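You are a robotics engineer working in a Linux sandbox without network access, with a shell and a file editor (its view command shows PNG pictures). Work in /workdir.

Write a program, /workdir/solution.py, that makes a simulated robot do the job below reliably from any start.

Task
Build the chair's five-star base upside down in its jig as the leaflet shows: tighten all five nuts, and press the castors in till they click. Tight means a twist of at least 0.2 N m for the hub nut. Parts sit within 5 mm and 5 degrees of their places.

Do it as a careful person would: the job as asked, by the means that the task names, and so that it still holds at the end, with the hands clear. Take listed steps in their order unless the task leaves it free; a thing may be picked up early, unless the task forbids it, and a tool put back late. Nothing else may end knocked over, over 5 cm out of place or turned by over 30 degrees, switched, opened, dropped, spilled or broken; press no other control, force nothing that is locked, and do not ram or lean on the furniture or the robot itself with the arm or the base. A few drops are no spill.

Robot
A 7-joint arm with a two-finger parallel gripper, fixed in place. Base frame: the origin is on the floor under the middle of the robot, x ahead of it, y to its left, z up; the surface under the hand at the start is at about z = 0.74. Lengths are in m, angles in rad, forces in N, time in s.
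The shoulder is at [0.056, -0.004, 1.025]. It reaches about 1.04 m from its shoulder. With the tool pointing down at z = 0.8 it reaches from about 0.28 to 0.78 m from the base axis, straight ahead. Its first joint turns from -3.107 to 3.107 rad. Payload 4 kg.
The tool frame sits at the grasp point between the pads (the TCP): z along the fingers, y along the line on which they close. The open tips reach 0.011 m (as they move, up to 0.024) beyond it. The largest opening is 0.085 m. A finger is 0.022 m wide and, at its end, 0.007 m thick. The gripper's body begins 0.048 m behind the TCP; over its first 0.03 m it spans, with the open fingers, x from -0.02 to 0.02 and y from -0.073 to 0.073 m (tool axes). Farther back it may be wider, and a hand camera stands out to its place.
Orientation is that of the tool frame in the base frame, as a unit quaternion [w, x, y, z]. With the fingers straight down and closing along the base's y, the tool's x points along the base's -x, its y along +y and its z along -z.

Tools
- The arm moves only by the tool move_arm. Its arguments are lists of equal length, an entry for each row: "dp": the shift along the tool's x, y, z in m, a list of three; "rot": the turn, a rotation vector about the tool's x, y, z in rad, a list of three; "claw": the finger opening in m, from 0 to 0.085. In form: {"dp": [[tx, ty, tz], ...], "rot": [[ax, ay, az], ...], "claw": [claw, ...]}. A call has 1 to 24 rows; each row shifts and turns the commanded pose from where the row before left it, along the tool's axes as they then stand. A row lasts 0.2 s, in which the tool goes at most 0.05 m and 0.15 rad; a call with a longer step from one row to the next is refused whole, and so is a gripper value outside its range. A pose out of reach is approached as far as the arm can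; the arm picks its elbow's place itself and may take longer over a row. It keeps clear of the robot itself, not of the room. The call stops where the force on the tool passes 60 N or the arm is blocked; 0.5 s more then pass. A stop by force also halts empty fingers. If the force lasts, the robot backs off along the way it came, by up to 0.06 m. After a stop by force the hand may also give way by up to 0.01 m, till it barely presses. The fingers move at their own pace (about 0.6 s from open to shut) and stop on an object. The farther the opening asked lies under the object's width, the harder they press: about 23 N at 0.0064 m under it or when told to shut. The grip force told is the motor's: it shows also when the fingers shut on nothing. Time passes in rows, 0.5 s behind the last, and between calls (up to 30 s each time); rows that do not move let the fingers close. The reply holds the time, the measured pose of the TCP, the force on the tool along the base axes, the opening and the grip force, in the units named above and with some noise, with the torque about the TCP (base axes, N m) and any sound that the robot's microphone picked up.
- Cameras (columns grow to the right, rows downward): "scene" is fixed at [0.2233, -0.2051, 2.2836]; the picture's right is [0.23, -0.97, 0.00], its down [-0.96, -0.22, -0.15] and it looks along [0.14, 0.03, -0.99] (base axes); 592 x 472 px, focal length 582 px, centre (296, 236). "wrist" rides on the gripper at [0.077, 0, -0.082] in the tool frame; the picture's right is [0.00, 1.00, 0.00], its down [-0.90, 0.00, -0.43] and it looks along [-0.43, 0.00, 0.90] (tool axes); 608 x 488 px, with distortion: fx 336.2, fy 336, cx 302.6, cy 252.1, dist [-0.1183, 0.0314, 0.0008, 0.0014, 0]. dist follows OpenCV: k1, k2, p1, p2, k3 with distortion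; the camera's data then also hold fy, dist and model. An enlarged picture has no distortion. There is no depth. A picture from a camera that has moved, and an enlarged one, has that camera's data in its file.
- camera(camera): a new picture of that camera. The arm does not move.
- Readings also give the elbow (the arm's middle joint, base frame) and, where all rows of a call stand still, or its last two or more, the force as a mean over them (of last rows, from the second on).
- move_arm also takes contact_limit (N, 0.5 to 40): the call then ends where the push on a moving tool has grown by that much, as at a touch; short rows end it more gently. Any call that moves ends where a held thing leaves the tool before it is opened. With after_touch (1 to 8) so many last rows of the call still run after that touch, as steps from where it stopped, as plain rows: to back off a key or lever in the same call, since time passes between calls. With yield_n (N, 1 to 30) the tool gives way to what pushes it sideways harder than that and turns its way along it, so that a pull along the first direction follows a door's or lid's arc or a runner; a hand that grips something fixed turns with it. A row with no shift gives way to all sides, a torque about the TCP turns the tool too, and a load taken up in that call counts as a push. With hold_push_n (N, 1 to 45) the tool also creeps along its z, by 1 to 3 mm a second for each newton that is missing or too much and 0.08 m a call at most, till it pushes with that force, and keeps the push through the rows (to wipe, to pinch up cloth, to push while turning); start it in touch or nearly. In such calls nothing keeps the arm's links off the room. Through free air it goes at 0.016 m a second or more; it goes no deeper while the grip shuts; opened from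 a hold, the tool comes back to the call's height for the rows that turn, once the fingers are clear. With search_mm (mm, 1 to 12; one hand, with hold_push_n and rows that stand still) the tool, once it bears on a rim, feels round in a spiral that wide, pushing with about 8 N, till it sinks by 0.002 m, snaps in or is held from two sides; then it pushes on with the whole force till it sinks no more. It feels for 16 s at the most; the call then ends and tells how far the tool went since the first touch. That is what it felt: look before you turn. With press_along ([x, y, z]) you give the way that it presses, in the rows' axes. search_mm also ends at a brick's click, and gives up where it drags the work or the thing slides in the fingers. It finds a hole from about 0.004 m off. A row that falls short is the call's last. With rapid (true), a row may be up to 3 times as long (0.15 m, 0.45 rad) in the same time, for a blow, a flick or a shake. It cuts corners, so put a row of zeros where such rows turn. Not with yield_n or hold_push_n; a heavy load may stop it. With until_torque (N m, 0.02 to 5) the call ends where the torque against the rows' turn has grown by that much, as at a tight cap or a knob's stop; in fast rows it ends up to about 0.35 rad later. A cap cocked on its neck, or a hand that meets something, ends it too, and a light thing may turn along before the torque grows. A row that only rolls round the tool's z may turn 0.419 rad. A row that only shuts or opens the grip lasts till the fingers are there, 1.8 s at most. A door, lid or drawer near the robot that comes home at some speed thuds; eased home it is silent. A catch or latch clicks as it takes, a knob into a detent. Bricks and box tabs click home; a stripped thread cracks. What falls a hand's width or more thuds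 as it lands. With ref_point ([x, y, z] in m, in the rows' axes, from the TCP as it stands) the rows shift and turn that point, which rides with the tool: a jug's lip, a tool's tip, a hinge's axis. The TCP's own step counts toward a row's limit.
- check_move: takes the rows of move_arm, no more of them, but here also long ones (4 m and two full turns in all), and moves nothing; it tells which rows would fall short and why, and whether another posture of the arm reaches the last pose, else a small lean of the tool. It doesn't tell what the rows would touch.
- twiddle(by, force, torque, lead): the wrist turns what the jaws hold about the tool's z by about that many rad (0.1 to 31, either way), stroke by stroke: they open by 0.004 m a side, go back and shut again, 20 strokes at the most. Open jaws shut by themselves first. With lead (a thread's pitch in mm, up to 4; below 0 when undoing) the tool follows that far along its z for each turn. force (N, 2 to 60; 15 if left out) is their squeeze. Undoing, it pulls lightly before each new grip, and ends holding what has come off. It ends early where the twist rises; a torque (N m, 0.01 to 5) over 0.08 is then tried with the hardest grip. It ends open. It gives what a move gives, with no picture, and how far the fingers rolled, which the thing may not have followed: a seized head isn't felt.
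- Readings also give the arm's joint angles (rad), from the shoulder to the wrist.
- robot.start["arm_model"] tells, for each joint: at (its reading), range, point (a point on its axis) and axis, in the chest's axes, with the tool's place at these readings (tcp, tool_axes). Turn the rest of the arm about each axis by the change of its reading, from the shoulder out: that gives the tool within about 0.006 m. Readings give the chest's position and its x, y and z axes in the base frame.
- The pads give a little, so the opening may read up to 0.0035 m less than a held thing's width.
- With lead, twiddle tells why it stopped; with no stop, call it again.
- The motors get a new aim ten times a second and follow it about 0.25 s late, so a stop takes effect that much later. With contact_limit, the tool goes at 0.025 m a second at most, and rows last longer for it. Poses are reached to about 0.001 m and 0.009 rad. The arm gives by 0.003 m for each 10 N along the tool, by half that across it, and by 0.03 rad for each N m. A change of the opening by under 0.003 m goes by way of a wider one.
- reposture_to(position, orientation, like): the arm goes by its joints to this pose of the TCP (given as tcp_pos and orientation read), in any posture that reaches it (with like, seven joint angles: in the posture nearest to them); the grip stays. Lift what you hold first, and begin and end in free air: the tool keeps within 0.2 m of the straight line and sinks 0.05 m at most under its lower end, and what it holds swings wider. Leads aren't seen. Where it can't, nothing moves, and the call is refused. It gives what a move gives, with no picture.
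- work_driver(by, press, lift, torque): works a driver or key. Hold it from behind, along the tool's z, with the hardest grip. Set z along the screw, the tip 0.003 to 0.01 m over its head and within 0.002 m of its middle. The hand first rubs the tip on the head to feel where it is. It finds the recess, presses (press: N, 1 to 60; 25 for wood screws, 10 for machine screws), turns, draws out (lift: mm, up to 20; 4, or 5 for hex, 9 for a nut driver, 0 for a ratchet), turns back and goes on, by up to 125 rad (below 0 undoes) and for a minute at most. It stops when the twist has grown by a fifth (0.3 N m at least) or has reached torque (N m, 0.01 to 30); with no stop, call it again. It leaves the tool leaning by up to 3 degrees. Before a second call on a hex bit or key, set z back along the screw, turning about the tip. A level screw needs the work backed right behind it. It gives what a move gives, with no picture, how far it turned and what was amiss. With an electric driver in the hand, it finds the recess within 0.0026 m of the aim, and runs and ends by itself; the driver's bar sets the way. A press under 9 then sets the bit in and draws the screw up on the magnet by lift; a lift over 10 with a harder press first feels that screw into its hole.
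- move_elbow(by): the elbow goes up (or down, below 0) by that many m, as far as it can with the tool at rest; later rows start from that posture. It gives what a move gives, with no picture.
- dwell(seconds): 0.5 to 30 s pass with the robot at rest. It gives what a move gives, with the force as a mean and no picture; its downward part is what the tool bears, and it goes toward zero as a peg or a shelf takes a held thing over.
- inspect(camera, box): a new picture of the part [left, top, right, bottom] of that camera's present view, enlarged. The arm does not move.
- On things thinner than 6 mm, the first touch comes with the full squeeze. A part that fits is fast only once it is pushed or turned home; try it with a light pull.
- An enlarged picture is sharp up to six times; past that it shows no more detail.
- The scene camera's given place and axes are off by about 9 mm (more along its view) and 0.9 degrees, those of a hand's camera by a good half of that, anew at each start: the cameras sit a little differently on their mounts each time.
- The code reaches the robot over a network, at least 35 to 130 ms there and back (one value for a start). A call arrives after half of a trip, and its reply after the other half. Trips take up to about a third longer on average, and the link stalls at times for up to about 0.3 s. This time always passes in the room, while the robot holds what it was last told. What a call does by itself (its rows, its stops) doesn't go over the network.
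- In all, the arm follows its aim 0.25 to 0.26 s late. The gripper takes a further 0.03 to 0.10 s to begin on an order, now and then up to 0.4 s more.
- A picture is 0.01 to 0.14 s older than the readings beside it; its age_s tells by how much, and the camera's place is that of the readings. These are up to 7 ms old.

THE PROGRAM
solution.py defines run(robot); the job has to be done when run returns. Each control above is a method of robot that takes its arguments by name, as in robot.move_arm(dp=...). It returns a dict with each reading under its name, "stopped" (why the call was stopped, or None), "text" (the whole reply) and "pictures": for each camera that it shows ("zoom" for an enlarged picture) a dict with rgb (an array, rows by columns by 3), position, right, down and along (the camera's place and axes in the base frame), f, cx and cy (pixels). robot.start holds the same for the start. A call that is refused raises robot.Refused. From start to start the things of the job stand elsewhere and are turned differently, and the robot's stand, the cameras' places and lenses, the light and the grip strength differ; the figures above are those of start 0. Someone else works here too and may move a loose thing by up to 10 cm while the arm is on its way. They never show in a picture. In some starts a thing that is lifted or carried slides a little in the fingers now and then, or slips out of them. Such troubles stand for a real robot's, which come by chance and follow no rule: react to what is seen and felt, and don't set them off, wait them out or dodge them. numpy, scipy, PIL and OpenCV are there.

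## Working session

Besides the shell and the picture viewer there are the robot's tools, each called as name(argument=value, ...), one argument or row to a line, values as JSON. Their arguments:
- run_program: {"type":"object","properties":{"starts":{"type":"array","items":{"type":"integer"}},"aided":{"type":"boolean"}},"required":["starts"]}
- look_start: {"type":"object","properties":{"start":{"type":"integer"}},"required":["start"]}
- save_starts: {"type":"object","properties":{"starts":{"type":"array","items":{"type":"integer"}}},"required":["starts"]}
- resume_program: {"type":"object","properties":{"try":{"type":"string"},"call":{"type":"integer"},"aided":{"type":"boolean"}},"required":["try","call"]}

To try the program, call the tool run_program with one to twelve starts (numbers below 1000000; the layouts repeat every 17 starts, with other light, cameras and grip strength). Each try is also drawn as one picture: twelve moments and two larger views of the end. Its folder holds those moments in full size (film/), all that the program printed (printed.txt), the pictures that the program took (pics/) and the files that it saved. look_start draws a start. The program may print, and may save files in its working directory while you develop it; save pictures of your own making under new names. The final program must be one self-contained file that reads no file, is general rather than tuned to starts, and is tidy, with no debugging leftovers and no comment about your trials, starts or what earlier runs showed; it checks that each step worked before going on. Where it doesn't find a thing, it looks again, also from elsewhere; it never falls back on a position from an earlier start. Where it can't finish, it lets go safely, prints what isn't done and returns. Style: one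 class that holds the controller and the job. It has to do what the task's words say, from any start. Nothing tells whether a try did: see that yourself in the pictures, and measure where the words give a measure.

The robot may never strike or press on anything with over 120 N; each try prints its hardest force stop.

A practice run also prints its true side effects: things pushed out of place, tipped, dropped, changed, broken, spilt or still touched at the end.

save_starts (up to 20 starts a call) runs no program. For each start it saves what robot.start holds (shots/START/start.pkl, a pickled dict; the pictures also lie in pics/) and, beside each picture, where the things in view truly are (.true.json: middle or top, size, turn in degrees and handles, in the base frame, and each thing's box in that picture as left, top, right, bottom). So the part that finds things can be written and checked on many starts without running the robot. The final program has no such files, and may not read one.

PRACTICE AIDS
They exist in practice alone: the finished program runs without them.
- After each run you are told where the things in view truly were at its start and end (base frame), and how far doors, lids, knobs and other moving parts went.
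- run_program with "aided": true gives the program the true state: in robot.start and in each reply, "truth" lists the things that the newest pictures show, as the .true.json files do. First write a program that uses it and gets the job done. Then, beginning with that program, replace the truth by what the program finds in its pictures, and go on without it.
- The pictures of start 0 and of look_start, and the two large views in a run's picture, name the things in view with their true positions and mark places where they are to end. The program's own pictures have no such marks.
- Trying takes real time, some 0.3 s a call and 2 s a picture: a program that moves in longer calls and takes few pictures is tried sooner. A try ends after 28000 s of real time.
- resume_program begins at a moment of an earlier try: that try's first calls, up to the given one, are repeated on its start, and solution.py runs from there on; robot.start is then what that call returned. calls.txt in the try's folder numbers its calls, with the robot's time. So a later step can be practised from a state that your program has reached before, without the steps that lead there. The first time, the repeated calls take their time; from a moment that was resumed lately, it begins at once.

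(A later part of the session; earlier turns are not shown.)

```bash
cd /workdir; sed -n 326,395p src/a_head.py; cat src/b_see.py
```

```text
def finger_solids(width, tip=None):
    inner, tip = width / 2, tip or fingertip(width)
    links = [(0.011, [(inner, tip), (inner + 0.007, tip), (inner + 0.013, tip - 0.0375), (inner, tip - 0.0375)]),
             (0.0135, [(inner + 0.013, tip - 0.033), (inner + 0.031, tip - 0.048), (0.07, -0.085), (0.02, -0.08)]),
             (0.0195, [(inner + 0.003, tip - 0.04), (inner + 0.014, tip - 0.044), (0.02, -0.08), (0.01, -0.07)])]
    return [np.array([(x, side * y, z) for x in (half, -half) for y, z in outline])
            for (half, outline), side in product(links, (1, -1))]


def palm_solid(margin=0.0):
    return prism(circle(0.04 + margin, corners=12), margin - 0.078, -0.16)


def kind_of(name, model, **traits):
    """A kind of thing: how it looks, lies, is gripped and is put in place.

    level: height of its outline. fold: its symmetry. turns: ways round that look alike from above.
    lookalikes: turns that leave it filling much the same room.
    twist: how far a first guess may be turned. support: least share of its edges that must show.
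    attitudes: turns from upright in which it can lie, the handiest first, each with the tilt from which it falls into it.
    holds: points between the pads, each with its closing line and a cost. bite: how far the fingertips pass that point.
    side: the hand's largest sideways lean on it. entry: height over the seat at which the close fit begins.
    pins: the points that have to line up there. front: how far they must stand out on the camera's side.
    feel: the push that tells a miss. slack: how far off its aim it still finds its way in.
    """
    usual = dict(count=1, colour="grey", fold=1, turns=1, twist=0.08, support=0.45, attitudes=[((0, 0, 0), 0.0)],
                 lookalikes=[], side=0.0, pins=[(0, 0, 0)], front=-1.0, feel=2.0, slack=0.0012, weight=2.0)
    middle = (model.corners.min(0) + model.corners.max(0)) / 2 * (UP if "fold" in traits else 1)
    return SimpleNamespace(name=name, model=model, middle=middle, size=norm(model.corners - middle, axis=1).max(),
                           skin=skin([body.corners for body in model.bodies], 0.008), **{**usual, **traits})


def thing_of(kind, frame, place=None, sure=True):
    """A thing at a pose. place: the number of the seat that it is on. sure: whether it was seen there."""
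    return SimpleNamespace(kind=kind, frame=frame, place=place, sure=sure)


def middle_of(thing):
    return placed(thing.frame, thing.kind.middle)


def slants(kind, frame):
    """How far a thing at this pose is tilted from each of its attitudes."""
    ups = np.array([pose(turn=turn)[2, :3] for turn, _ in kind.attitudes])
    return np.arccos(np.clip(np.max([ups @ (frame @ turn)[2, :3] for turn in spins(kind.fold)], axis=0), -1, 1))


def attitude_of(kind, frame):
    return int(slants(kind, frame).argmin())


def matched(kind, frame, other):
    """Of the poses in which a thing looks the same as in this one, the nearest to the other."""
    return min((frame @ turn for turn in spins(kind.fold)), key=lambda one: norm(one - other))


def misfit(kind, frame, other):
    """How far a thing's corners lie apart at two poses, its symmetry apart."""
    return norm(placed(matched(kind, frame, other) - other, kind.model.corners), axis=1).max()


def fixture_kinds():
    rack = shape([prism(oblong(-0.189, 0.189, 0.0245, 0.002), 0.0, 0.029)], spacing=0.005)
    return (kind_of("jig", jig_shape(), colour="wood", level=0.012, fold=5),
            kind_of("jig's fittings", shape(fivefold(jig_fittings()), spacing=0.005), fold=5),
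            kind_of("rack", rack, colour="wood", level=0.015, fold=2, twist=0.04, support=0.35),
            kind_of("racked castor", castor_shape(RACKED), count=5, level=0.07, turns=4, twist=0.25, support=0.55),
            kind_of("leaflet", leaflet_shape(), colour="any", level=0.01, turns=2, support=0.6))


    # Seeing

    @staticmethod
    def mount_of(data):
        axes = np.array([data["right"], data["down"], data["along"]]).T
        return pose(data["position"], Rotation.from_matrix(axes).as_rotvec())

    def picture(self):
        """A new view from the wrist camera."""
        data = self.robot.camera(camera="wrist")["pictures"]["wrist"]
        return SimpleNamespace(image=cv2.GaussianBlur(data["rgb"].astype(np.float32), (0, 0), 0.8),
                               mount=self.mount_of(data), focal=np.array([data["f"], data.get("fy", data["f"])]),
                               centre=np.array([data["cx"], data["cy"]]) - 0.5, dist=data.get("dist", [0] * 5),
                               tool=self.tool, hand=shape(finger_solids(self.width) + [palm_solid()], spacing=0.005))

    def eye(self, view):
        return view.mount @ self.correction

    @staticmethod
    def pixels(view, points):
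        """Pixels of points given in the camera's axes; those far outside its field stay far outside."""
        flat = points[..., :2] / np.maximum(points[..., 2:], 0.005)
        x, y = flat[..., 0], flat[..., 1]
        k1, k2, p1, p2, _ = view.dist
        square = np.minimum(x * x + y * y, 2.0)
        scale = 1 + k1 * square + k2 * square ** 2 + 2 * (p1 * y + p2 * x) * (square < 2.0)
        return (flat * scale[..., None] + square[..., None] * (p2, p1)) * view.focal + view.centre

    def project(self, view, points):
        return self.pixels(view, placed(inv(self.eye(view)), points))

    @staticmethod
    def hidden(points, eye, model, frame, margin):
        """Which points the model, grown by the margin, hides from the eye."""
        points, eye = placed(inv(frame), points), placed(inv(frame), eye)
        rays = (points - eye) / norm(points - eye, axis=1)[:, None]
        result = np.zeros(len(points), bool)
        for body in model.bodies:
            near = (rays @ (body.middle - eye)) ** 2 > norm(body.middle - eye) ** 2 - (body.radius + 0.005) ** 2
            if not near.any():
                continue
            normals, offsets = body.planes[:, :3], body.planes[:, 3] - margin
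            start = points[near] @ normals.T + offsets
            slope = normals @ eye + offsets - start
            crossing = -start / np.where(slope == 0, 1e-12, slope)
            enter = np.where(slope < 0, crossing, 0).max(1, initial=0)
            leave = np.where(slope >= 0, crossing, 1).min(1, initial=1)
            result[near] |= enter < leave
        return result

    def outline(self, model, frame, view, cover):
        """The model's edge samples that show in a view; cover lists other things that may hide them."""
        eye = self.eye(view)
        sight = placed(inv(frame), eye[:3, 3]) - model.edges[:, 0]
        facing = (model.edges[:, 2:] * sight[:, None]).sum(2) > 0
        edges = model.edges[facing[:, 0] != facing[:, 1]]
        points = placed(frame, edges[:, 0])
        spots = self.project(view, points)
        shown = ((spots > 4) & (spots < np.array(view.image.shape[1::-1]) - 5)).all(1)
        screens = [(model, frame, -0.0002), (view.hand, view.tool, 0.001)]
        for screen in screens + [(thing.kind.model, thing.frame, 0.0005) for thing in cover]:
            shown[shown] = ~self.hidden(points[shown], eye[:3, 3], *screen)
        return edges[shown]

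    def edge_profiles(self, model, views, cover, change, values, spread):
        """Across each edge sample: how its place moves with the values, and the picture's contrast per half pixel."""
        slopes, lines = [], []
        for view in views:
            def in_camera(these):
                frame, correction = change(these)
                return inv(view.mount @ correction) @ frame

            edges = self.outline(model, change(values)[0], view, cover)
            frame = in_camera(values)
            spots = self.pixels(view, placed(frame, edges[:, 0]))
            along = self.pixels(view, placed(frame, edges[:, 0] + 1e-4 * edges[:, 1])) - spots
            across = np.c_[-along[:, 1], along[:, 0]] / norm(along, axis=1)[:, None]
            moved = [self.pixels(view, placed(in_camera(values + step), edges[:, 0]))
                     for step in 1e-5 * np.eye(len(values))]
            slopes.append(((np.array(moved) - spots) * across).sum(2).T / 1e-5)
            lines.append((view.image, spots, across))
        slopes = np.vstack(slopes)
        reach = int(2 * min(90, 6 + 1.5 * norm(slopes * spread, axis=1).max(initial=0)))
        steps = np.arange(-reach, reach + 1)[None, :, None] / 2
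        profiles = [cv2.remap(image, (spots[:, None] + steps * across[:, None]).astype(np.float32), None,
                              cv2.INTER_CUBIC, borderMode=cv2.BORDER_REPLICATE)
                    for image, spots, across in lines if len(spots)]
        if len(slopes) < 12:
            return None, None
        return slopes, 2 * norm(ndimage.gaussian_filter1d(np.vstack(profiles), 1.2, axis=1, order=1), axis=2)

    def search(self, slopes, strength, spread):
        """The change within the spread that puts most edge samples on edges, by a narrowing random search."""
        every = max(1, len(slopes) // 400)
        slopes, strength = slopes[::every], strength[::every]
        rows, reach = np.arange(len(slopes)), strength.shape[1] // 2
        typical = 2 * np.median(norm(slopes * spread, axis=1))
        best = np.zeros((1, len(spread)))
        for scale in (1.0, 0.35, 0.12, 0.04):
            tries = best[self.chance.integers(len(best), size=2000)]
            tries = np.vstack([best, np.clip(tries + scale * self.chance.uniform(-1, 1, tries.shape), -1, 1)])
            slack = max(1.5, typical * scale / 6)
            reward = ndimage.gaussian_filter1d(ndimage.maximum_filter1d(strength, int(slack) * 2 + 1), slack / 2)
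            columns = np.clip(reach + 2 * (tries * spread) @ slopes.T + 0.5, 0, 2 * reach).astype(int)
            best = tries[np.argsort(0.02 * (tries ** 2).mean(1) - reward[rows, columns].mean(1))[:25]]
        return best[0] * spread

    def align(self, model, views, change, spread, cover=()):
        """Fits values, each off by up to its spread; change(values) gives the model's pose and the camera's correction.

        Returns the values and the share of the model's edges that the pictures bear out.
        """
        spread = np.asarray(spread, float)
        values, support = np.zeros(len(spread)), 0.0
        for scale in (1.0, 0.2, 0.0, 0.0, 0.0):
            slopes, contrast = self.edge_profiles(model, views, cover, change, values, spread * scale)
            if slopes is None:
                return values, 0.0
            before, after = np.roll(contrast, 1, 1), np.roll(contrast, -1, 1)
            strength = np.where((contrast >= before) & (contrast >= after), contrast ** 2 / (contrast ** 2 + 25), 0)
            if scale:
                values = values + self.search(slopes, strength, spread * scale)
                continue
            steps = (np.arange(contrast.shape[1]) - contrast.shape[1] // 2) / 2
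            peak = np.arange(len(slopes)), np.argmax(strength * np.exp(-steps ** 2 / 6), axis=1)
            bend = np.minimum(before[peak] + after[peak] - 2 * contrast[peak], -1e-6)
            offsets = steps[peak[1]] + np.clip((before[peak] - after[peak]) / (4 * bend), -0.5, 0.5)
            step = np.zeros(len(values))
            for _ in range(6):
                misses = offsets - slopes @ step
                weighted = slopes.T * (strength[peak] / (1 + (misses / 0.6) ** 2))
                step = np.linalg.solve(weighted @ slopes + np.diag(6 / spread ** 2),
                                       weighted @ offsets - 6 * values / spread ** 2)
            values = values + step
            support = np.mean(strength[peak] * (abs(misses) < 1.2))
        return values, support

    def measure(self, model, guess, views, spread, about=None, cover=()):
        """Pose of a model near a guess, and its support. The spread is along and round the axes of the frame about."""
        about = pose(guess[:3, 3]) if about is None else about
        spread = np.array(spread, float)
        free = spread > 0

        def change(values):
            full = np.zeros(6)
            full[free] = values
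            return about @ pose(full[:3], full[3:]) @ inv(about) @ guess, self.correction

        values, support = self.align(model, views, change, spread[free], cover)
        return change(values)[0], support
```

```bash
cd /workdir; cat src/e_find.py
```

```text
    # Finding

    def viewpoint(self, point, distance, heading, lean):
        """Tool pose from which the point shows at that distance, in the middle of the picture above the fingers."""
        attitude = hand_pose((0, 0, 0), heading, lean)
        return pose(point - placed(attitude @ self.camera_in_tool, distance * np.array([0, -0.24, 0.97]))) @ attitude

    def look_at(self, point, distance, turn=0.0, lean=0.2):
        """A view of the point, turned so far from its bearing; the hand leans in or out as the arm needs."""
        bearing = polar(point)[0]
        wanted = self.viewpoint(point, distance, bearing + turn, lean)
        swings = sorted(np.linspace(-0.7, 0.7, 15), key=abs)
        tools = [turned_about(point, pose(turn=swing * spin(bearing)[:3, 1])) @ wanted for swing in swings]
        tool = next((tool for tool in tools if in_reach(tool)), wanted)
        self.travel(raised(tool, max(0.0, self.safe_heights(tool[None])[0] - tool[2, 3])))
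        return self.picture()

    def views_round(self, point, distance, turns, lean):
        """Views of a point with these turns, beginning at the end that is nearer for the wrist."""
        return [self.look_at(point, distance, turn, lean) for turn in turns[::1 if self.joints[6] > 0 else -1]]

    def survey(self):
        """Views of the whole work place, from other places each time."""
        shift, turn = ((0.0, -1.57), (-0.15, 1.57), (0.2, -1.2))[self.surveys % 3]
        self.surveys += 1
        bearings = np.linspace(-1.05, 0.95, 5) + shift
        if polar(self.tool[:3, 3])[0] > 0:
            bearings = bearings[::-1]
        return [self.look_at(around(bearing, 0.54, self.table), 0.49, turn) for bearing in bearings]

    @staticmethod
    def tints(view):
        """Red and blue against green, which shadows and exposure leave alone."""
        logs = np.log(cv2.GaussianBlur(view.image, (0, 0), 1.0) + 8)
        return logs[..., ::2] - logs[..., 1:2]

    def region(self, view, *clouds):
        """Mask of the pixels that these convex clouds of points cover, with a small margin."""
        mask = np.zeros(view.image.shape[:2], np.uint8)
        for cloud in clouds:
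            points = placed(inv(self.eye(view)), cloud)
            points = points[points[:, 2] > 0.01]
            if len(points):
                cv2.fillConvexPoly(mask, cv2.convexHull(self.pixels(view, points).round().astype(np.int32)), 1)
        return cv2.dilate(mask, np.ones((5, 5), np.uint8)) > 0

    def silhouette(self, view, model, frame):
        return self.region(view, *(placed(frame, body.edges[:, 0]) for body in model.bodies))

    def evidence(self, view, colour):
        """Where a view shows the colour with no known thing to account for it, and where it shows another colour."""
        red, blue = np.moveaxis(self.tints(view) - self.table_tint, 2, 0)
        table = (abs(red) < 0.13) & (abs(blue) < 0.05)
        shows = {"table": table, "any": ~table,
                 "grey": (red > 0.14) & (red < 0.5) & (blue > -0.12) | (blue > 0.25),
                 "wood": (red > 0.2) & (red - blue < 0.75) & (blue < -0.11),
                 "orange": red - blue > 0.75}[colour]
        free = ~self.silhouette(view, view.hand, view.tool)
        unknown = shows & free
        if colour == "grey":
            corners = self.desk.points[self.desk.vertices]
            unknown &= self.region(view, prism(np.vstack(np.linspace(corners, np.roll(corners, 1, 0))), self.table))
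        for thing in self.things():
            if thing.sure and (colour == thing.kind.colour or "any" in (colour, thing.kind.colour)):
                unknown &= ~self.silhouette(view, thing.kind.model, thing.frame)
        return unknown.astype(np.float32), (free & ~shows).astype(np.float32)

    def chart(self, views, colour, level):
        """Map of the work place at a height over the table: its cells, and how much of each shows the colour."""
        grid = np.stack(np.meshgrid(*(np.arange(*ends, CELL) for ends in AREA.T), self.table + level, indexing="ij"), -1)
        found, seen = np.zeros((2,) + grid.shape[:2], np.float32)
        for view in views:
            spots = self.project(view, grid[:, :, 0]).astype(np.float32)
            free = ~self.silhouette(view, view.hand, view.tool)
            found += cv2.remap(self.evidence(view, colour)[0], spots, None, cv2.INTER_LINEAR)
            seen += cv2.remap(free.astype(np.float32), spots, None, cv2.INTER_LINEAR)
        return grid[:, :, 0], found / np.maximum(seen, 0.5)

    def inland(self, points):
        """How far points lie within the edge of the work table."""
        return -(points[..., :2] @ self.desk.equations[:, :2].T + self.desk.equations[:, 2]).max(-1)

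    def peaks(self, grid, score, least):
        """Cells on the work table at which a map has a peak of at least that height, the highest first."""
        score = score + self.chance.uniform(0, 1e-4, score.shape)
        cells = map(tuple, np.argwhere((score > least) & (score == ndimage.maximum_filter(score, 11))))
        return sorted((cell for cell in cells if self.inland(grid[cell]) > 0), key=lambda cell: -score[cell])

    @staticmethod
    def footprint(kind, frame):
        """The thing seen from above, as a square of cells about the frame's parent origin."""
        half = int(kind.size / CELL) + 6
        mask = np.zeros((2 * half + 1,) * 2, np.uint8)
        for body in kind.model.bodies:
            cells = (placed(frame, body.corners)[:, 1::-1] / CELL + half) * 16
            cv2.fillConvexPoly(mask, cv2.convexHull(cells.round().astype(np.int32)), 1, shift=4)
        return mask

    def outlines_found(self, kind, views):
        """Upright poses at which the kind's outline is filled with its colour and has little of it round about."""
        grid, colour = self.chart(views, kind.colour, kind.level)
        centred, turn = pose(-kind.middle * (1, 1, 0)), 2 * np.pi / kind.fold / kind.turns
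        angles = np.linspace(0, turn, int(turn * kind.size / 0.008) + 1, endpoint=False)
        best, which = np.zeros(colour.shape, np.float32), np.zeros(colour.shape)
        for angle in angles:
            mask = self.footprint(kind, spin(angle) @ centred)
            rim = cv2.dilate(mask, np.ones((7, 7), np.uint8)) - mask
            score = cv2.filter2D(colour, -1, mask / mask.sum() - rim / rim.sum(), borderType=cv2.BORDER_CONSTANT)
            which[score > best] = angle
            best = np.maximum(best, score)
        return [pose((*grid[cell][:2], self.table), which[cell] * UP) @ centred
                for cell in self.peaks(grid, best, 0.3)[:2 * kind.count + 3]]

    def recognise(self, kind, guess, views, spread):
        """Pose and support of a thing that lies as guessed but for a small shift and turn on the table."""
        return self.measure(kind.model, guess, views, (spread, spread, 0, 0, 0, kind.twist),
                            pose(placed(guess, kind.middle)))

    def spot(self, kind, views, spread=0.01):
        """The things of a kind that lie upright on the table in these views."""
        fits, found = [], []
        for guess in self.outlines_found(kind, views):
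            fits += [self.recognise(kind, turned_about(placed(guess, kind.middle), turn) @ guess, views, spread)
                     for turn in spins(kind.turns)]
        for frame, support in sorted(fits, key=lambda fit: -fit[1]):
            if support > kind.support and all(gap(other.kind.model, placed(inv(other.frame) @ frame, kind.skin)) > -0.003
                                              for other in found + self.loose):
                found.append(thing_of(kind, frame))
        return found[:kind.count]

    def take_stock(self):
        """Finds the fixtures and the parts; of each kind the farthest is to be taken first."""
        views = self.find_jig()
        self.fixed.append(thing_of(self.fittings, self.fixed[0].frame))
        self.fixed += self.spot(self.leaflet, views, 0.03)
        for more in range(3):
            racks = self.spot(self.rack, self.survey() if more else views, 0.012)
            if racks:
                self.fixed += racks
                views.append(self.look_at(middle_of(racks[0]), 0.35, -1.57, 0.0))
                break
        self.loose += [thing_of(self.castor, thing.frame @ RACKED) for thing in self.spot(self.racked, views)]
        for kind in self.kinds[:-1]:
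            self.loose += self.spot(kind, views)
        self.loose.sort(key=lambda thing: -polar(middle_of(thing))[1])

    def find_jig(self):
        """Finds the table and the jig. Returns the views of the work place."""
        self.set_claw(OPEN)
        for _ in range(3):
            views = self.survey()
            tints = np.vstack([self.tints(view)[20:280:4, 150:450:4].reshape(-1, 2) for view in views[1:-1]])
            counts, *bins = np.histogram2d(*tints.T, bins=50, range=[(-1, 1)] * 2)
            common = np.unravel_index(ndimage.gaussian_filter(counts, 1).argmax(), counts.shape)
            common = np.array([bins[0][common[0]], bins[1][common[1]]]) + 0.02
            self.table_tint = np.median(tints[norm(tints - common, axis=1) < 0.1], axis=0)
            grid, colour = self.chart(views, "table", 0.0)
            patches = ndimage.label(ndimage.binary_opening(colour > 0.3, iterations=2))[0]
            self.desk = ConvexHull(grid[patches == np.argmax(np.bincount(patches.ravel())[1:]) + 1, :2])
            guesses = self.outlines_found(self.jig, views)
            if guesses and self.calibrate(guesses[0], views):
                return views
        raise RuntimeError("the jig was not found")

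    def calibrate(self, frame, views):
        """Measures the jig and, from views of it all round, how the camera really sits on the hand."""
        stations = [(0.34, 0.0, 0.4), (0.2, -2.4, 0.0), (0.17, -1.2, 0.3), (0.3, 0.6, -0.25), (0.17, 1.6, 0.0),
                    (0.26, 2.6, 0.1)]
        close = [self.look_at(placed(frame, (0, 0, 0.012)), *station) for station in stations]
        spread = np.array([0.012, 0.012, 0.004, 0.03] + [0.008] * 3 + [0.015] * 3)
        for these, scale in ((views, 1.0), (views + close[:1], 0.7), (close, 0.7), (close, 0.4), (close, 0.3)):
            def change(values):
                return frame @ pose(values[:3], values[3] * UP), self.correction @ pose(values[4:7], values[7:])

            values, support = self.align(self.jig.model, these, change, spread * scale)
            frame, self.correction = change(values)
        if support < 0.45:
            self.correction = np.eye(4)
            return False
        self.table, self.fixed = frame[2, 3], [thing_of(self.jig, frame)]
        return True

    # Finding again what has fallen or been moved

    def strangers(self, kind, views, near):
        """Places where the kind's colour shows with no known thing to account for it, the likeliest first."""
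        grid, colour = self.chart(views, kind.colour, kind.level)
        colour = ndimage.grey_opening(colour, 2) * (self.inland(grid) > 0.003)
        blur = 0.4 * kind.size / CELL
        full = ndimage.gaussian_filter(self.footprint(kind, pose(-kind.middle)).astype(float), blur).max()
        share = ndimage.gaussian_filter(colour, blur) / full
        cells = self.peaks(grid, share, 0.15)
        return [grid[cell] for cell in sorted(cells, key=lambda cell: norm(grid[cell] - near) - min(share[cell], 0.6))]

    def shapes_found(self, kind, views, point, sway):
        """Poses near the point, resting on what is there, in which the thing fills what shows of its colour.

        Many poses climb at random, tilting in steps of the sway; the best few of each attitude are returned.
        """
        count, cloud = 240, self.chance.permutation(kind.skin)[:150] - kind.middle
        ground = self.relief([thing for thing in self.things() if thing.sure], 0.0)
        clues = []
        for view in views:
            found, other = self.evidence(view, kind.colour)
            near = self.region(view, point + prism(circle(kind.size + 0.04), -0.03, 0.07))
            marks = self.chance.permutation(np.argwhere(ndimage.grey_opening(found * near, 3)))[:30, ::-1]
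            reach = 0.2 * kind.size * view.focal[0] / norm(point - self.eye(view)[:3, 3])
            clues.append((view, cv2.GaussianBlur(found - other, (0, 0), reach / 5), marks, reach))

        def rate(turns, spots):
            points = cloud @ np.swapaxes(turns.as_matrix(), 1, 2) + spots[:, None]
            drops = (points[..., 2] - height_at(ground, points)).min(1)[:, None] * UP
            score = -3 * (spots - drops)[:, 2] - 20 * np.maximum(0.0, norm((spots - point)[:, :2], axis=1) - 0.05)
            for view, picture, marks, reach in clues:
                pixels = self.project(view, points - drops[:, None]).astype(np.float32)
                score += cv2.remap(picture, pixels, None, cv2.INTER_LINEAR).mean(1) / len(views)
                misses = np.square(pixels[:, :60, None] - marks.astype(np.float32)).sum(3).min(1)
                score += (1 / (1 + misses / reach ** 2)).sum(1) / 30 / len(views)
            return score, spots - drops

        turns = Rotation.from_rotvec(self.chance.uniform(0, 2 * np.pi, (count, 1)) * UP) * Rotation.from_rotvec(
            [kind.attitudes[k % len(kind.attitudes)][0] for k in range(count)])
        if sway:
            turns[::3] = Rotation.from_quat(self.chance.normal(size=(count // 3, 4)))
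        scores, spots = rate(turns, point + self.chance.uniform(-0.03, 0.03, (count, 3)))
        for scale in np.geomspace(1.0, 0.06, 60):
            twists = scale * self.chance.normal(0, (sway, sway, 0.5), (count, 3)) * self.chance.random((count, 1))
            tried = Rotation.from_rotvec(twists) * turns
            gains, moved = rate(tried, spots + scale * self.chance.normal(0, 0.012, (count, 3)))
            better = gains > scores
            turns[better], spots[better], scores[better] = tried[better], moved[better], gains[better]
        groups = [[] for _ in kind.attitudes]
        for k in np.argsort(-scores):
            frame = pose(spots[k], turns[k].as_rotvec()) @ pose(-kind.middle)
            group = groups[attitude_of(kind, frame)]
            if len(group) < 3 and all(misfit(kind, frame, other) > 0.25 * kind.size for other in group):
                group.append(frame)
        return [frame for group in groups for frame in group]

    def identify(self, kind, views, point, hints=()):
        """The pose, in any attitude, that these views bear out best for a thing near the point, and its support."""
        arms = np.sqrt(np.square(kind.skin - kind.middle) @ (1 - np.eye(3))).max(0)
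        anyhow = np.r_[[0.008] * 3, np.minimum(0.008 / arms, 0.3)]
        level = np.array([0.01, 0.01, 0, 0, 0, min(0.012 / kind.size, 0.3)])
        cover = [thing for thing in self.things() if thing.sure and thing.kind is not self.jig]
        ground = self.relief(cover + self.fixed[:1], 0.004)
        colours = [self.evidence(view, kind.colour)[0] for view in views]

        def fit(guess, spread):
            about = guess @ pose(kind.middle) if spread.all() else pose(placed(guess, kind.middle))
            frame, support = self.measure(kind.model, guess, views, spread, about, cover)
            length = sum(len(self.outline(kind.model, frame, view, cover)) for view in views)
            missed = sum(mask[~self.silhouette(view, kind.model, frame)].sum() for view, mask in zip(views, colours))
            points = placed(frame, kind.skin)
            lowest = points[:, 2].min() - self.table
            propped = (height_at(ground, points) > np.maximum(points[:, 2] - 0.004, self.table + 0.002)).any()
            afloat = not propped and (lowest > 0.003 or slants(kind, frame).min() > 0.15)
            expected = any(misfit(kind, frame, hint) < 0.008 for hint in hints)
            doubt = 0.1 * afloat + 100 * max(0.0, -0.0007 - lowest) - 0.05 * expected
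            return SimpleNamespace(frame=frame, support=support, merit=length * (support - 0.3 - doubt) - missed / 12)

        fits = [fit(guess, level) for guess in self.shapes_found(kind, views, point, 0.0)]
        fits += [fit(guess, anyhow) for guess in [*hints, *self.shapes_found(kind, views, point, 0.25)]]
        best = max(fits, key=lambda one: one.merit)
        fits += [fit(best.frame @ turn, anyhow) for turn in kind.lookalikes]
        fits += [fit(self.resting(kind, best.frame @ turn), level) for turn in kind.lookalikes]
        for count, scale in ((6, 1.0), (3, 0.4)):
            fits = sorted(fits, key=lambda one: -one.merit)[:count]
            fits = [max(one, fit(one.frame, anyhow * scale), key=lambda one: one.merit) for one in fits]
        if getattr(self,'dbg',0): print([(attitude_of(kind,o.frame),round(float(o.support),2),round(o.merit)) for o in fits])#DBG
        best = max(fits, key=lambda one: one.merit)
        return best.frame, best.support

    def locate(self, kind, point, hints):
        """Looks closely, from four sides, for a thing near the point. Returns it, or None."""
        for _ in range(2):
            views = self.views_round(point, 0.19 + 1.2 * kind.size, (2.3, 0.8, -0.8, -2.3), -0.3)
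            frame, support = self.identify(kind, views, point, hints)
            self.note("locate", kind, frame, pose(point), support)
            thing = thing_of(kind, frame)
            if support < 0.8 * kind.support or self.inland(middle_of(thing)) < 0:
                return None
            if support > kind.support and norm(middle_of(thing) - point) < 0.05:
                return thing
            point, hints = middle_of(thing), [frame]
        return None

    def leads(self, kind, last):
        """Places at which to look closely for a missing thing: round where it was last, then anywhere."""
        near = self.tool[:3, 3] if last is None else middle_of(last)
        if last:
            views = self.views_round(np.r_[near[:2], self.table + kind.level], 0.4, (1.57, -1.57), 0.0)
            frame, support = self.recognise(kind, last.frame, views, 0.008)
            if support > kind.support:
                yield placed(frame, kind.middle)
            yield from self.strangers(kind, views, near)[:2]
            yield np.r_[near[:2], height_at(self.relief(self.built, 0.01), near) + kind.level]
        for _ in range(2):
            yield from self.strangers(kind, self.survey(), near)[:2]

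    def seek(self, kind, last):
        """Finds a missing thing, given what was last known of it, if anything, and puts it first in line."""
        self.set_claw(OPEN)
        hints = [seat for _, seat in self.open_seats(kind)] + ([last.frame] if last else [])
        for point in self.leads(kind, last):
            thing = self.locate(kind, point, [hint for hint in hints if norm(placed(hint, kind.middle) - point) < 0.07])
            if thing:
                self.forget(last)
                self.take_in(thing)
                return
        self.forget(last)
        raise RuntimeError(f"a missing {kind.name} was not found")
```

```bash
cd /workdir; cat src/f_hand.py
```

```text
    # Planning grasps

    def site(self, thing):
        """What the hand must keep off as it moves this thing, and the points of the hand that might touch."""
        kind, others = thing.kind, self.things(but=thing)
        fingers = finger_solids(kind.opening, fingertip(kind.width))
        site = SimpleNamespace(tight=self.relief(others, 0.0), roomy=self.relief(others, 0.003),
                               open=skin(fingers, 0.004), shut=skin(finger_solids(kind.width + 0.004), 0.004))
        site.whole = np.vstack([site.open, self.hand_body])
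        site.outline = site.whole[ConvexHull(site.whole).vertices]
        return site

    def crowding(self, site, tool):
        """Cost of how near the hand comes to other things, there and as it draws back; infinite where it touches one."""
        if headroom(site.tight, tool, site.open) < 0.001 or headroom(site.roomy, tool, self.hand_body) < 0.002:
            return np.inf
        if headroom(site.tight, tool, site.shut) < 0.0 or headroom(site.roomy, tool @ BACK, site.whole) < 0.002:
            return np.inf
        return 0.0 if headroom(site.roomy, tool, site.open) > 0.001 else 0.3

    def lowest(self, site, tools):
        """Height over the table of the hand's lowest point, for an array of tool poses."""
        return (tools[:, 2, :3] @ site.outline.T).min(1) + tools[:, 2, 3] - self.table

    def grasps(self, thing, site):
        """Ways to take a thing, easiest first, with more left to chance after setbacks.

        The grip is what the thing has if it squares up to the pads; else it stays turned from that by up to the cant.
        """
        kind, ways, daring = thing.kind, [], 0.1 * np.clip(self.setbacks - 1, 0, 3)
        styles = np.array(list(product(np.linspace(-1.2, 1.2, 41), (1.0, 0.7, 0.35), (0.0, 0.005, -0.005))))
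        local = np.array([hand_pose((0, 0, 0), 0.0, lean) @ pose((shift, 0, bite * kind.bite - fingertip(kind.width)))
                          for lean, bite, shift in styles])
        slight = 0.25 * (1 - styles[:, 1]) + 60 * abs(styles[:, 2])
        for (point, line, cost), sign in product(kind.holds, (1, -1)):
            across = sign * thing.frame[:3, :3] @ line
            if abs(across[2]) > 0.6:
                continue
            heading, slope = np.arctan2(-across[0], across[1]), np.arcsin(across[2])
            square = pose(placed(thing.frame, point), heading * UP) @ pose(turn=(slope, 0, 0))
            grips = inv(square @ local) @ thing.frame
            for side in np.unique(np.linspace(-1, 1, 9) * kind.side):
                tools = square @ pose(turn=(side, 0, 0)) @ local
                costs = cost + strain(tools) + slight + side ** 2 + self.chance.uniform(0, daring, len(tools))
                ways += [SimpleNamespace(cost=costs[k], tool=tools[k], grip=grips[k], pinch=point, cant=abs(side))
                         for k in np.nonzero(np.isfinite(costs) & (self.lowest(site, tools) > 0.0022))[0]]
        return sorted(ways, key=lambda way: way.cost)

    @staticmethod
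    def fumbling(thing, site, way):
        """Cost of how near the hand comes to the thing itself before it grips; infinite where it would push it."""
        model, into = thing.kind.model, inv(way.grip)
        near = inv(thing.frame) @ way.tool
        least = min(gap(model, placed(into @ pose(back * BACK[:3, 3]) @ inv(into) @ near, site.whole)) for back in (0, 0.5))
        if least < 0.0005 or gap(model, placed(into, site.shut)) < 0.0:
            return np.inf
        return (100 * max(0.0, 0.003 - least)) ** 2

    def landing(self, grip, site, goals, limit=np.inf, cant=0.0):
        """Cost and number of the easiest goal for a thing in this grip, and how far over it the hand must let go."""
        tools = goals.frames @ inv(grip)
        level = np.nonzero(abs(tools[:, 2, 1]) < 0.12 + cant)[0]
        tools = tools[level]
        lifts = np.maximum(0.0, 0.0022 - self.lowest(site, tools))
        tools[:, 2, 3] += lifts
        costs = np.where(lifts < 0.012, goals.costs[level] + strain(tools) + 30 * lifts, np.inf)
        best = limit, None, 0.0
        for k in np.argsort(costs)[:8]:
            if costs[k] < best[0]:
                best = min(best, (costs[k] + self.crowding(site, tools[k]), level[k], lifts[k]), key=lambda one: one[0])
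        return best

    def plan(self, thing, site, goals):
        """The easiest grasp that leaves room for the hand where the thing lies and at one of the goals, or None."""
        kind, best, chosen, tried = thing.kind, np.inf, None, set()
        for way in self.grasps(thing, site) if len(goals.frames) else []:
            if way.cost + goals.costs.min() >= best:
                break
            if way.grip.tobytes() in tried or goals.aimed and placed(way.grip, kind.pins[0])[0] < kind.front:
                continue
            cost = way.cost + self.crowding(site, way.tool)
            if cost < best:
                more, k, lift = self.landing(way.grip, site, goals, best - cost)
                if k is None:
                    tried.add(way.grip.tobytes())
                elif (cost := cost + more + self.fumbling(thing, site, way)) < best:
                    best, chosen = cost, way
                    way.thing, way.place, way.goal = thing, goals.places[k], raised(goals.frames[k], lift)
        return chosen

    @staticmethod
    def goals_of(entries, aimed):
        """Goals from their seat numbers, poses and costs. For an aimed move the camera has to see the thing's pins."""
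        places, frames, costs = zip(*entries) if entries else ((), (), ())
        return SimpleNamespace(places=places, frames=np.reshape(frames, (-1, 4, 4)), costs=np.array(costs), aimed=aimed)

    def resting(self, kind, frame):
        """The pose into which a thing falls that is let go on the table like this."""
        turn = pose(turn=kind.attitudes[attitude_of(kind, frame)][0])
        swing = min((frame @ same @ inv(turn) for same in spins(kind.fold)), key=tilt)
        frame = pose(placed(frame, kind.middle), yaw(swing) * UP) @ turn @ pose(-kind.middle)
        return raised(frame, self.table - placed(frame, kind.model.corners)[:, 2].min())

    def rests(self, thing, site, attitudes):
        """Goals on the roomiest parts of the table for a thing in these attitudes, or tilted so as to fall into them."""
        kind, entries = thing.kind, []
        room = ndimage.distance_transform_edt(site.tight < self.table + 0.001) * FINE
        spots = np.array([around(bearing, distance, self.table)
                          for bearing, distance in product(np.arange(-1.3, 1.3, 0.04), np.arange(0.34, 0.68, 0.02))])
        merits = np.minimum(np.minimum(height_at(room, spots), self.inland(spots)), kind.size + 0.06)
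        merits -= 0.06 * norm(spots - middle_of(thing), axis=1)
        for _ in range(4):
            spot, merit = spots[merits.argmax()], merits.max()
            merits[norm(spots - spot, axis=1) < 0.08] = -1.0
            for number in attitudes:
                turn, slack = kind.attitudes[number]
                tips = np.unique(slack * np.vstack([np.eye(3)[:2], -np.eye(3)[:2], np.zeros(3)]), axis=0)
                for tip, heading in product(tips, spins(12)):
                    frame = pose(spot) @ heading @ pose(turn=tip) @ pose(turn=turn) @ pose(-kind.middle)
                    frame = raised(frame, self.table - placed(frame, kind.model.corners)[:, 2].min())
                    points = placed(frame, kind.skin)
                    if min(height_at(room, points).min(), self.inland(points).min()) > 0.015:
                        entries += [(None, frame @ same, 0.5 * number + 0.3 * norm(tip) + 5 * (0.2 - merit))
                                    for same in spins(kind.fold)]
        return self.goals_of(entries, aimed=False)

    def seating(self, thing, site):
        """A plan that brings a thing to a seat, or else a castor into a socket any way round; or None."""
        kind, seats = thing.kind, self.open_seats(thing.kind)
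        if thing.place is not None:
            return self.plan(thing, site, self.goals_of([(thing.place, dict(seats)[thing.place], 0.0)], aimed=False))
        if kind is self.nut and tilt(thing.frame) > 0.5:
            return None
        plan = self.plan(thing, site, self.goals_of(
            [(place, seat @ turn, 0.5 * k) for k, (place, seat) in enumerate(seats) for turn in spins(kind.fold)], True))
        if not plan and kind is self.castor:
            plan = self.plan(thing, site, self.goals_of(
                [(place, seat @ turn, 0.0) for (place, seat), turn in product(seats, spins(16))
                 if polar(seat[:3, 3])[1] < 0.68], aimed=True))
        return plan

    def shifting(self, thing, site, attitudes):
        """A plan that sets a thing down in one of these attitudes, if possible so that it can be taken further; or None."""
        kind, goals, plans = thing.kind, self.rests(thing, site, attitudes), []
        while len(plans) < 6 and (plan := self.plan(thing, site, goals)):
            after = thing_of(kind, self.resting(kind, plan.goal))
            if self.seating(after, site):
                return plan
            if self.plan(after, site, self.rests(after, site, range(attitude_of(kind, after.frame)))):
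                return plan
            plans.append(plan)
            goals.costs += 2 * np.maximum(0.0, 1.2 - norm((goals.frames - plan.goal)[:, :3, :3], axis=(1, 2)))
        return plans[0] if plans else None

    def next_move(self, thing):
        """A plan that takes a thing to a seat if that is easy, else into a handier attitude or place; or None."""
        site, attitude = self.site(thing), attitude_of(thing.kind, thing.frame)
        plan = self.seating(thing, site)
        if plan and plan.cost < 1.8 or thing.place is not None:
            return plan
        return self.shifting(thing, site, range(attitude)) or plan or self.shifting(thing, site, [attitude])

    # Handling

    def approach(self, plan):
        """Goes in front of the thing and measures it from close by. Tells whether the plan still holds."""
        thing, kind = plan.thing, plan.thing.kind
        self.set_claw(kind.opening)
        front = self.backed_off(plan, 0.075)
        self.travel(self.under_open_sky(front))
        if not self.is_at(front):
            self.straight(front)
        view = self.picture()
        sight = middle_of(thing) - self.eye(view)[:3, 3]
        depth = 0.0 if kind is self.leg and thing.frame[2, 0] > 0.9 else 0.008
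        frame, support = self.measure(kind.model, thing.frame, [view], (depth, 0.008, 0, 0, 0, kind.twist),
                                      pose(middle_of(thing), np.arctan2(sight[1], sight[0]) * UP))
        self.note("pick", kind, frame, thing.frame, support)
        if support < 0.85 * kind.support:
            self.forget(thing)
            self.loose.insert(0, thing_of(kind, thing.frame, sure=False))
            raise RuntimeError(f"the {kind.name} is no longer where it was seen")
        before, plan.tool, thing.frame = plan.tool, frame @ inv(thing.frame) @ plan.tool, frame
        return norm((plan.tool - before)[:3, 3]) < 0.003 and norm(rotation(inv(before) @ plan.tool)) < 0.15

    @staticmethod
    def backed_off(plan, distance):
        """The grasp's tool pose, drawn back between the faces that the pads will hold."""
        return pose(-distance * (plan.thing.frame @ inv(plan.grip))[:3, 2]) @ plan.tool

    def grasp(self, plan):
        """Takes hold of the thing from just in front of it."""
        thing, kind, tool = plan.thing, plan.thing.kind, plan.tool
        thing.sure = False
        self.straight(self.backed_off(plan, 0.05))
        if self.creep(self.backed_off(plan, 0.001), 4, step=0.03):
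            raise RuntimeError(f"the fingers met something on their way to the {kind.name}")
        self.settle(tool)
        self.set_claw(0.0)
        self.follow([], still=2)
        if abs(self.width - kind.width) > 0.005:
            raise RuntimeError(f"the fingers closed to {self.width:.3f} m and not on the {kind.name}")
        offset = (inv(self.tool) @ tool)[:3, 3] * (1, 0, 1)
        self.held = SimpleNamespace(kind=kind, grip=pose(offset) @ plan.grip, pinch=plan.pinch, cant=plan.cant)
        self.forget(thing)

    def check_grip(self, view):
        """Measures how the held thing sits in the fingers, where it may have slid or swung. Tells whether that worked."""
        held, kind = self.held, self.held.kind
        pivot = view.tool @ pose(placed(held.grip, held.pinch))
        expected, turn = view.tool @ held.grip, 0.04 if kind.fold == 1 else 0.08
        frame, support = self.measure(kind.model, expected, [view],
                                      (0.003, 0.001, 0.0006, 0.01 + held.cant, 0.04, turn), pivot)
        best = support + 0.08
        for swing, sink in ((0.0, 0.0), (-0.2, 0.0), (0.2, 0.0), (0.0, 0.9), (0.0, 1.7)):
            guess = raised(pivot @ pose(turn=(0, swing, 0)) @ inv(pivot) @ expected, -sink * kind.bite)
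            wide = self.measure(kind.model, guess, [view], (0.012, 0.0015, 0.01, 0.03 + held.cant, 0.13, turn), pivot)
            merit = wide[1] - 0.3 * abs(rotation(inv(view.tool) @ wide[0] @ inv(held.grip))[1])
            if merit > best:
                (frame, support), best = wide, merit
        self.note("grip", kind, inv(view.tool) @ frame, held.grip, support)
        if support > 0.5 * kind.support:
            held.grip = inv(view.tool) @ frame
        return support > 0.5 * kind.support

    def holding(self, frame):
        """Tool pose that brings the held thing to this pose."""
        return frame @ inv(self.held.grip)

    def lift(self):
        """Lifts the held thing clear. Where the arm is stretched too far for its weight, it is first slid nearer."""
        kind, heights = self.held.kind, self.relief(self.things(), 0.004)
        while burden(self.tool, kind.weight) > STRENGTH:
            bearing = polar(self.tool[:3, 3])[0]
            steps = [pose(-0.03 * spin(bearing + swerve)[:3, 0]) for swerve in (0.0, 0.5, -0.5, 1.0, -1.0)]
            steps = [step for step in steps if headroom(heights, step @ self.carried().frame, kind.skin) > -0.002]
            if not steps or self.creep(steps[0] @ self.tool, 14, step=0.01):
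                break
        self.straight(within_reach(raised(self.tool, 0.03)), step=0.008)

    def let_go(self, opening):
        """Opens the fingers and draws them back clear."""
        self.held = None
        self.set_claw(opening)
        self.straight(within_reach(self.under_open_sky(self.tool @ BACK)), step=0.015)

    def set_down(self, frame):
        """Lowers the held thing to this pose on the table, or until it bears, and lets go."""
        self.travel(self.holding(raised(frame, 0.03)))
        self.check_grip(self.picture())
        if not self.creep(self.holding(raised(frame, 0.003)), 3):
            self.settle(self.holding(raised(frame, 0.003)))
            self.creep(self.holding(frame), 3, step=0.001)
        self.let_go(self.part_with().kind.opening)

    def drag(self, thing):
        """Presses the shut fingertips on a thing that leaves them no room to grip it, and draws it into the open."""
        site, points, top = self.site(thing), placed(thing.frame, thing.kind.skin), middle_of(thing)
        top[2] = height_at(self.relief([thing], 0.004), top)
        room = ndimage.distance_transform_edt(site.tight < points[:, 2].min() + 0.004)
        shift = max((0.035 * turn[:3, 0] for turn in spins(24)),
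                    key=lambda way: height_at(room, np.linspace(top, top + way, 8)).mean())
        hand = np.vstack([self.hand_body, skin(finger_solids(0.0), 0.003)])
        leans = product(np.linspace(-0.45, 0.45, 7), repeat=2)
        tools = np.array([pose(top, (*lean, 0)) @ turn @ hand_pose((0, 0, 0), 0.0) @ pose(-fingertip(0.0) * UP)
                          for lean, turn in product(leans, spins(16))])
        costs = strain(tools) + self.chance.uniform(0, 0.05, len(tools))
        for heights, cost in ((site.roomy, 1.0), (site.tight, np.inf)):
            for moved in (tools, tools @ BACK, pose(shift / 2) @ tools, pose(shift) @ tools):
                costs[headroom(heights, moved, hand) < 0.001] += cost
        if np.isfinite(costs.min()):
            tool, thing.sure = tools[costs.argmin()], False
            self.set_claw(0.0)
            self.travel(self.under_open_sky(tool @ BACK))
            self.creep(tool @ pose(-0.008 * UP), 3, step=0.01)
            if self.creep(raised(tool, -0.004), 4, step=0.001):
                self.follow([], still=6, hold_push_n=6)
                self.straight(pose(shift) @ self.tool, step=0.003, hold_push_n=6)
            thing.frame = pose(shift) @ thing.frame
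            self.let_go(0.0)

    def put_down(self):
        """Sets the held thing down wherever there is room for it."""
        thing = self.carried()
        site = self.site(thing)
        goals = self.rests(thing, site, range(len(thing.kind.attitudes)))
        _, k, lift = self.landing(self.held.grip, site, goals, cant=self.held.cant)
        if k is None:
            self.creep(raised(self.tool, self.table - placed(thing.frame, thing.kind.model.corners)[:, 2].min()), 3)
            self.let_go(self.part_with().kind.opening)
        else:
            self.set_down(raised(goals.frames[k], lift))
```

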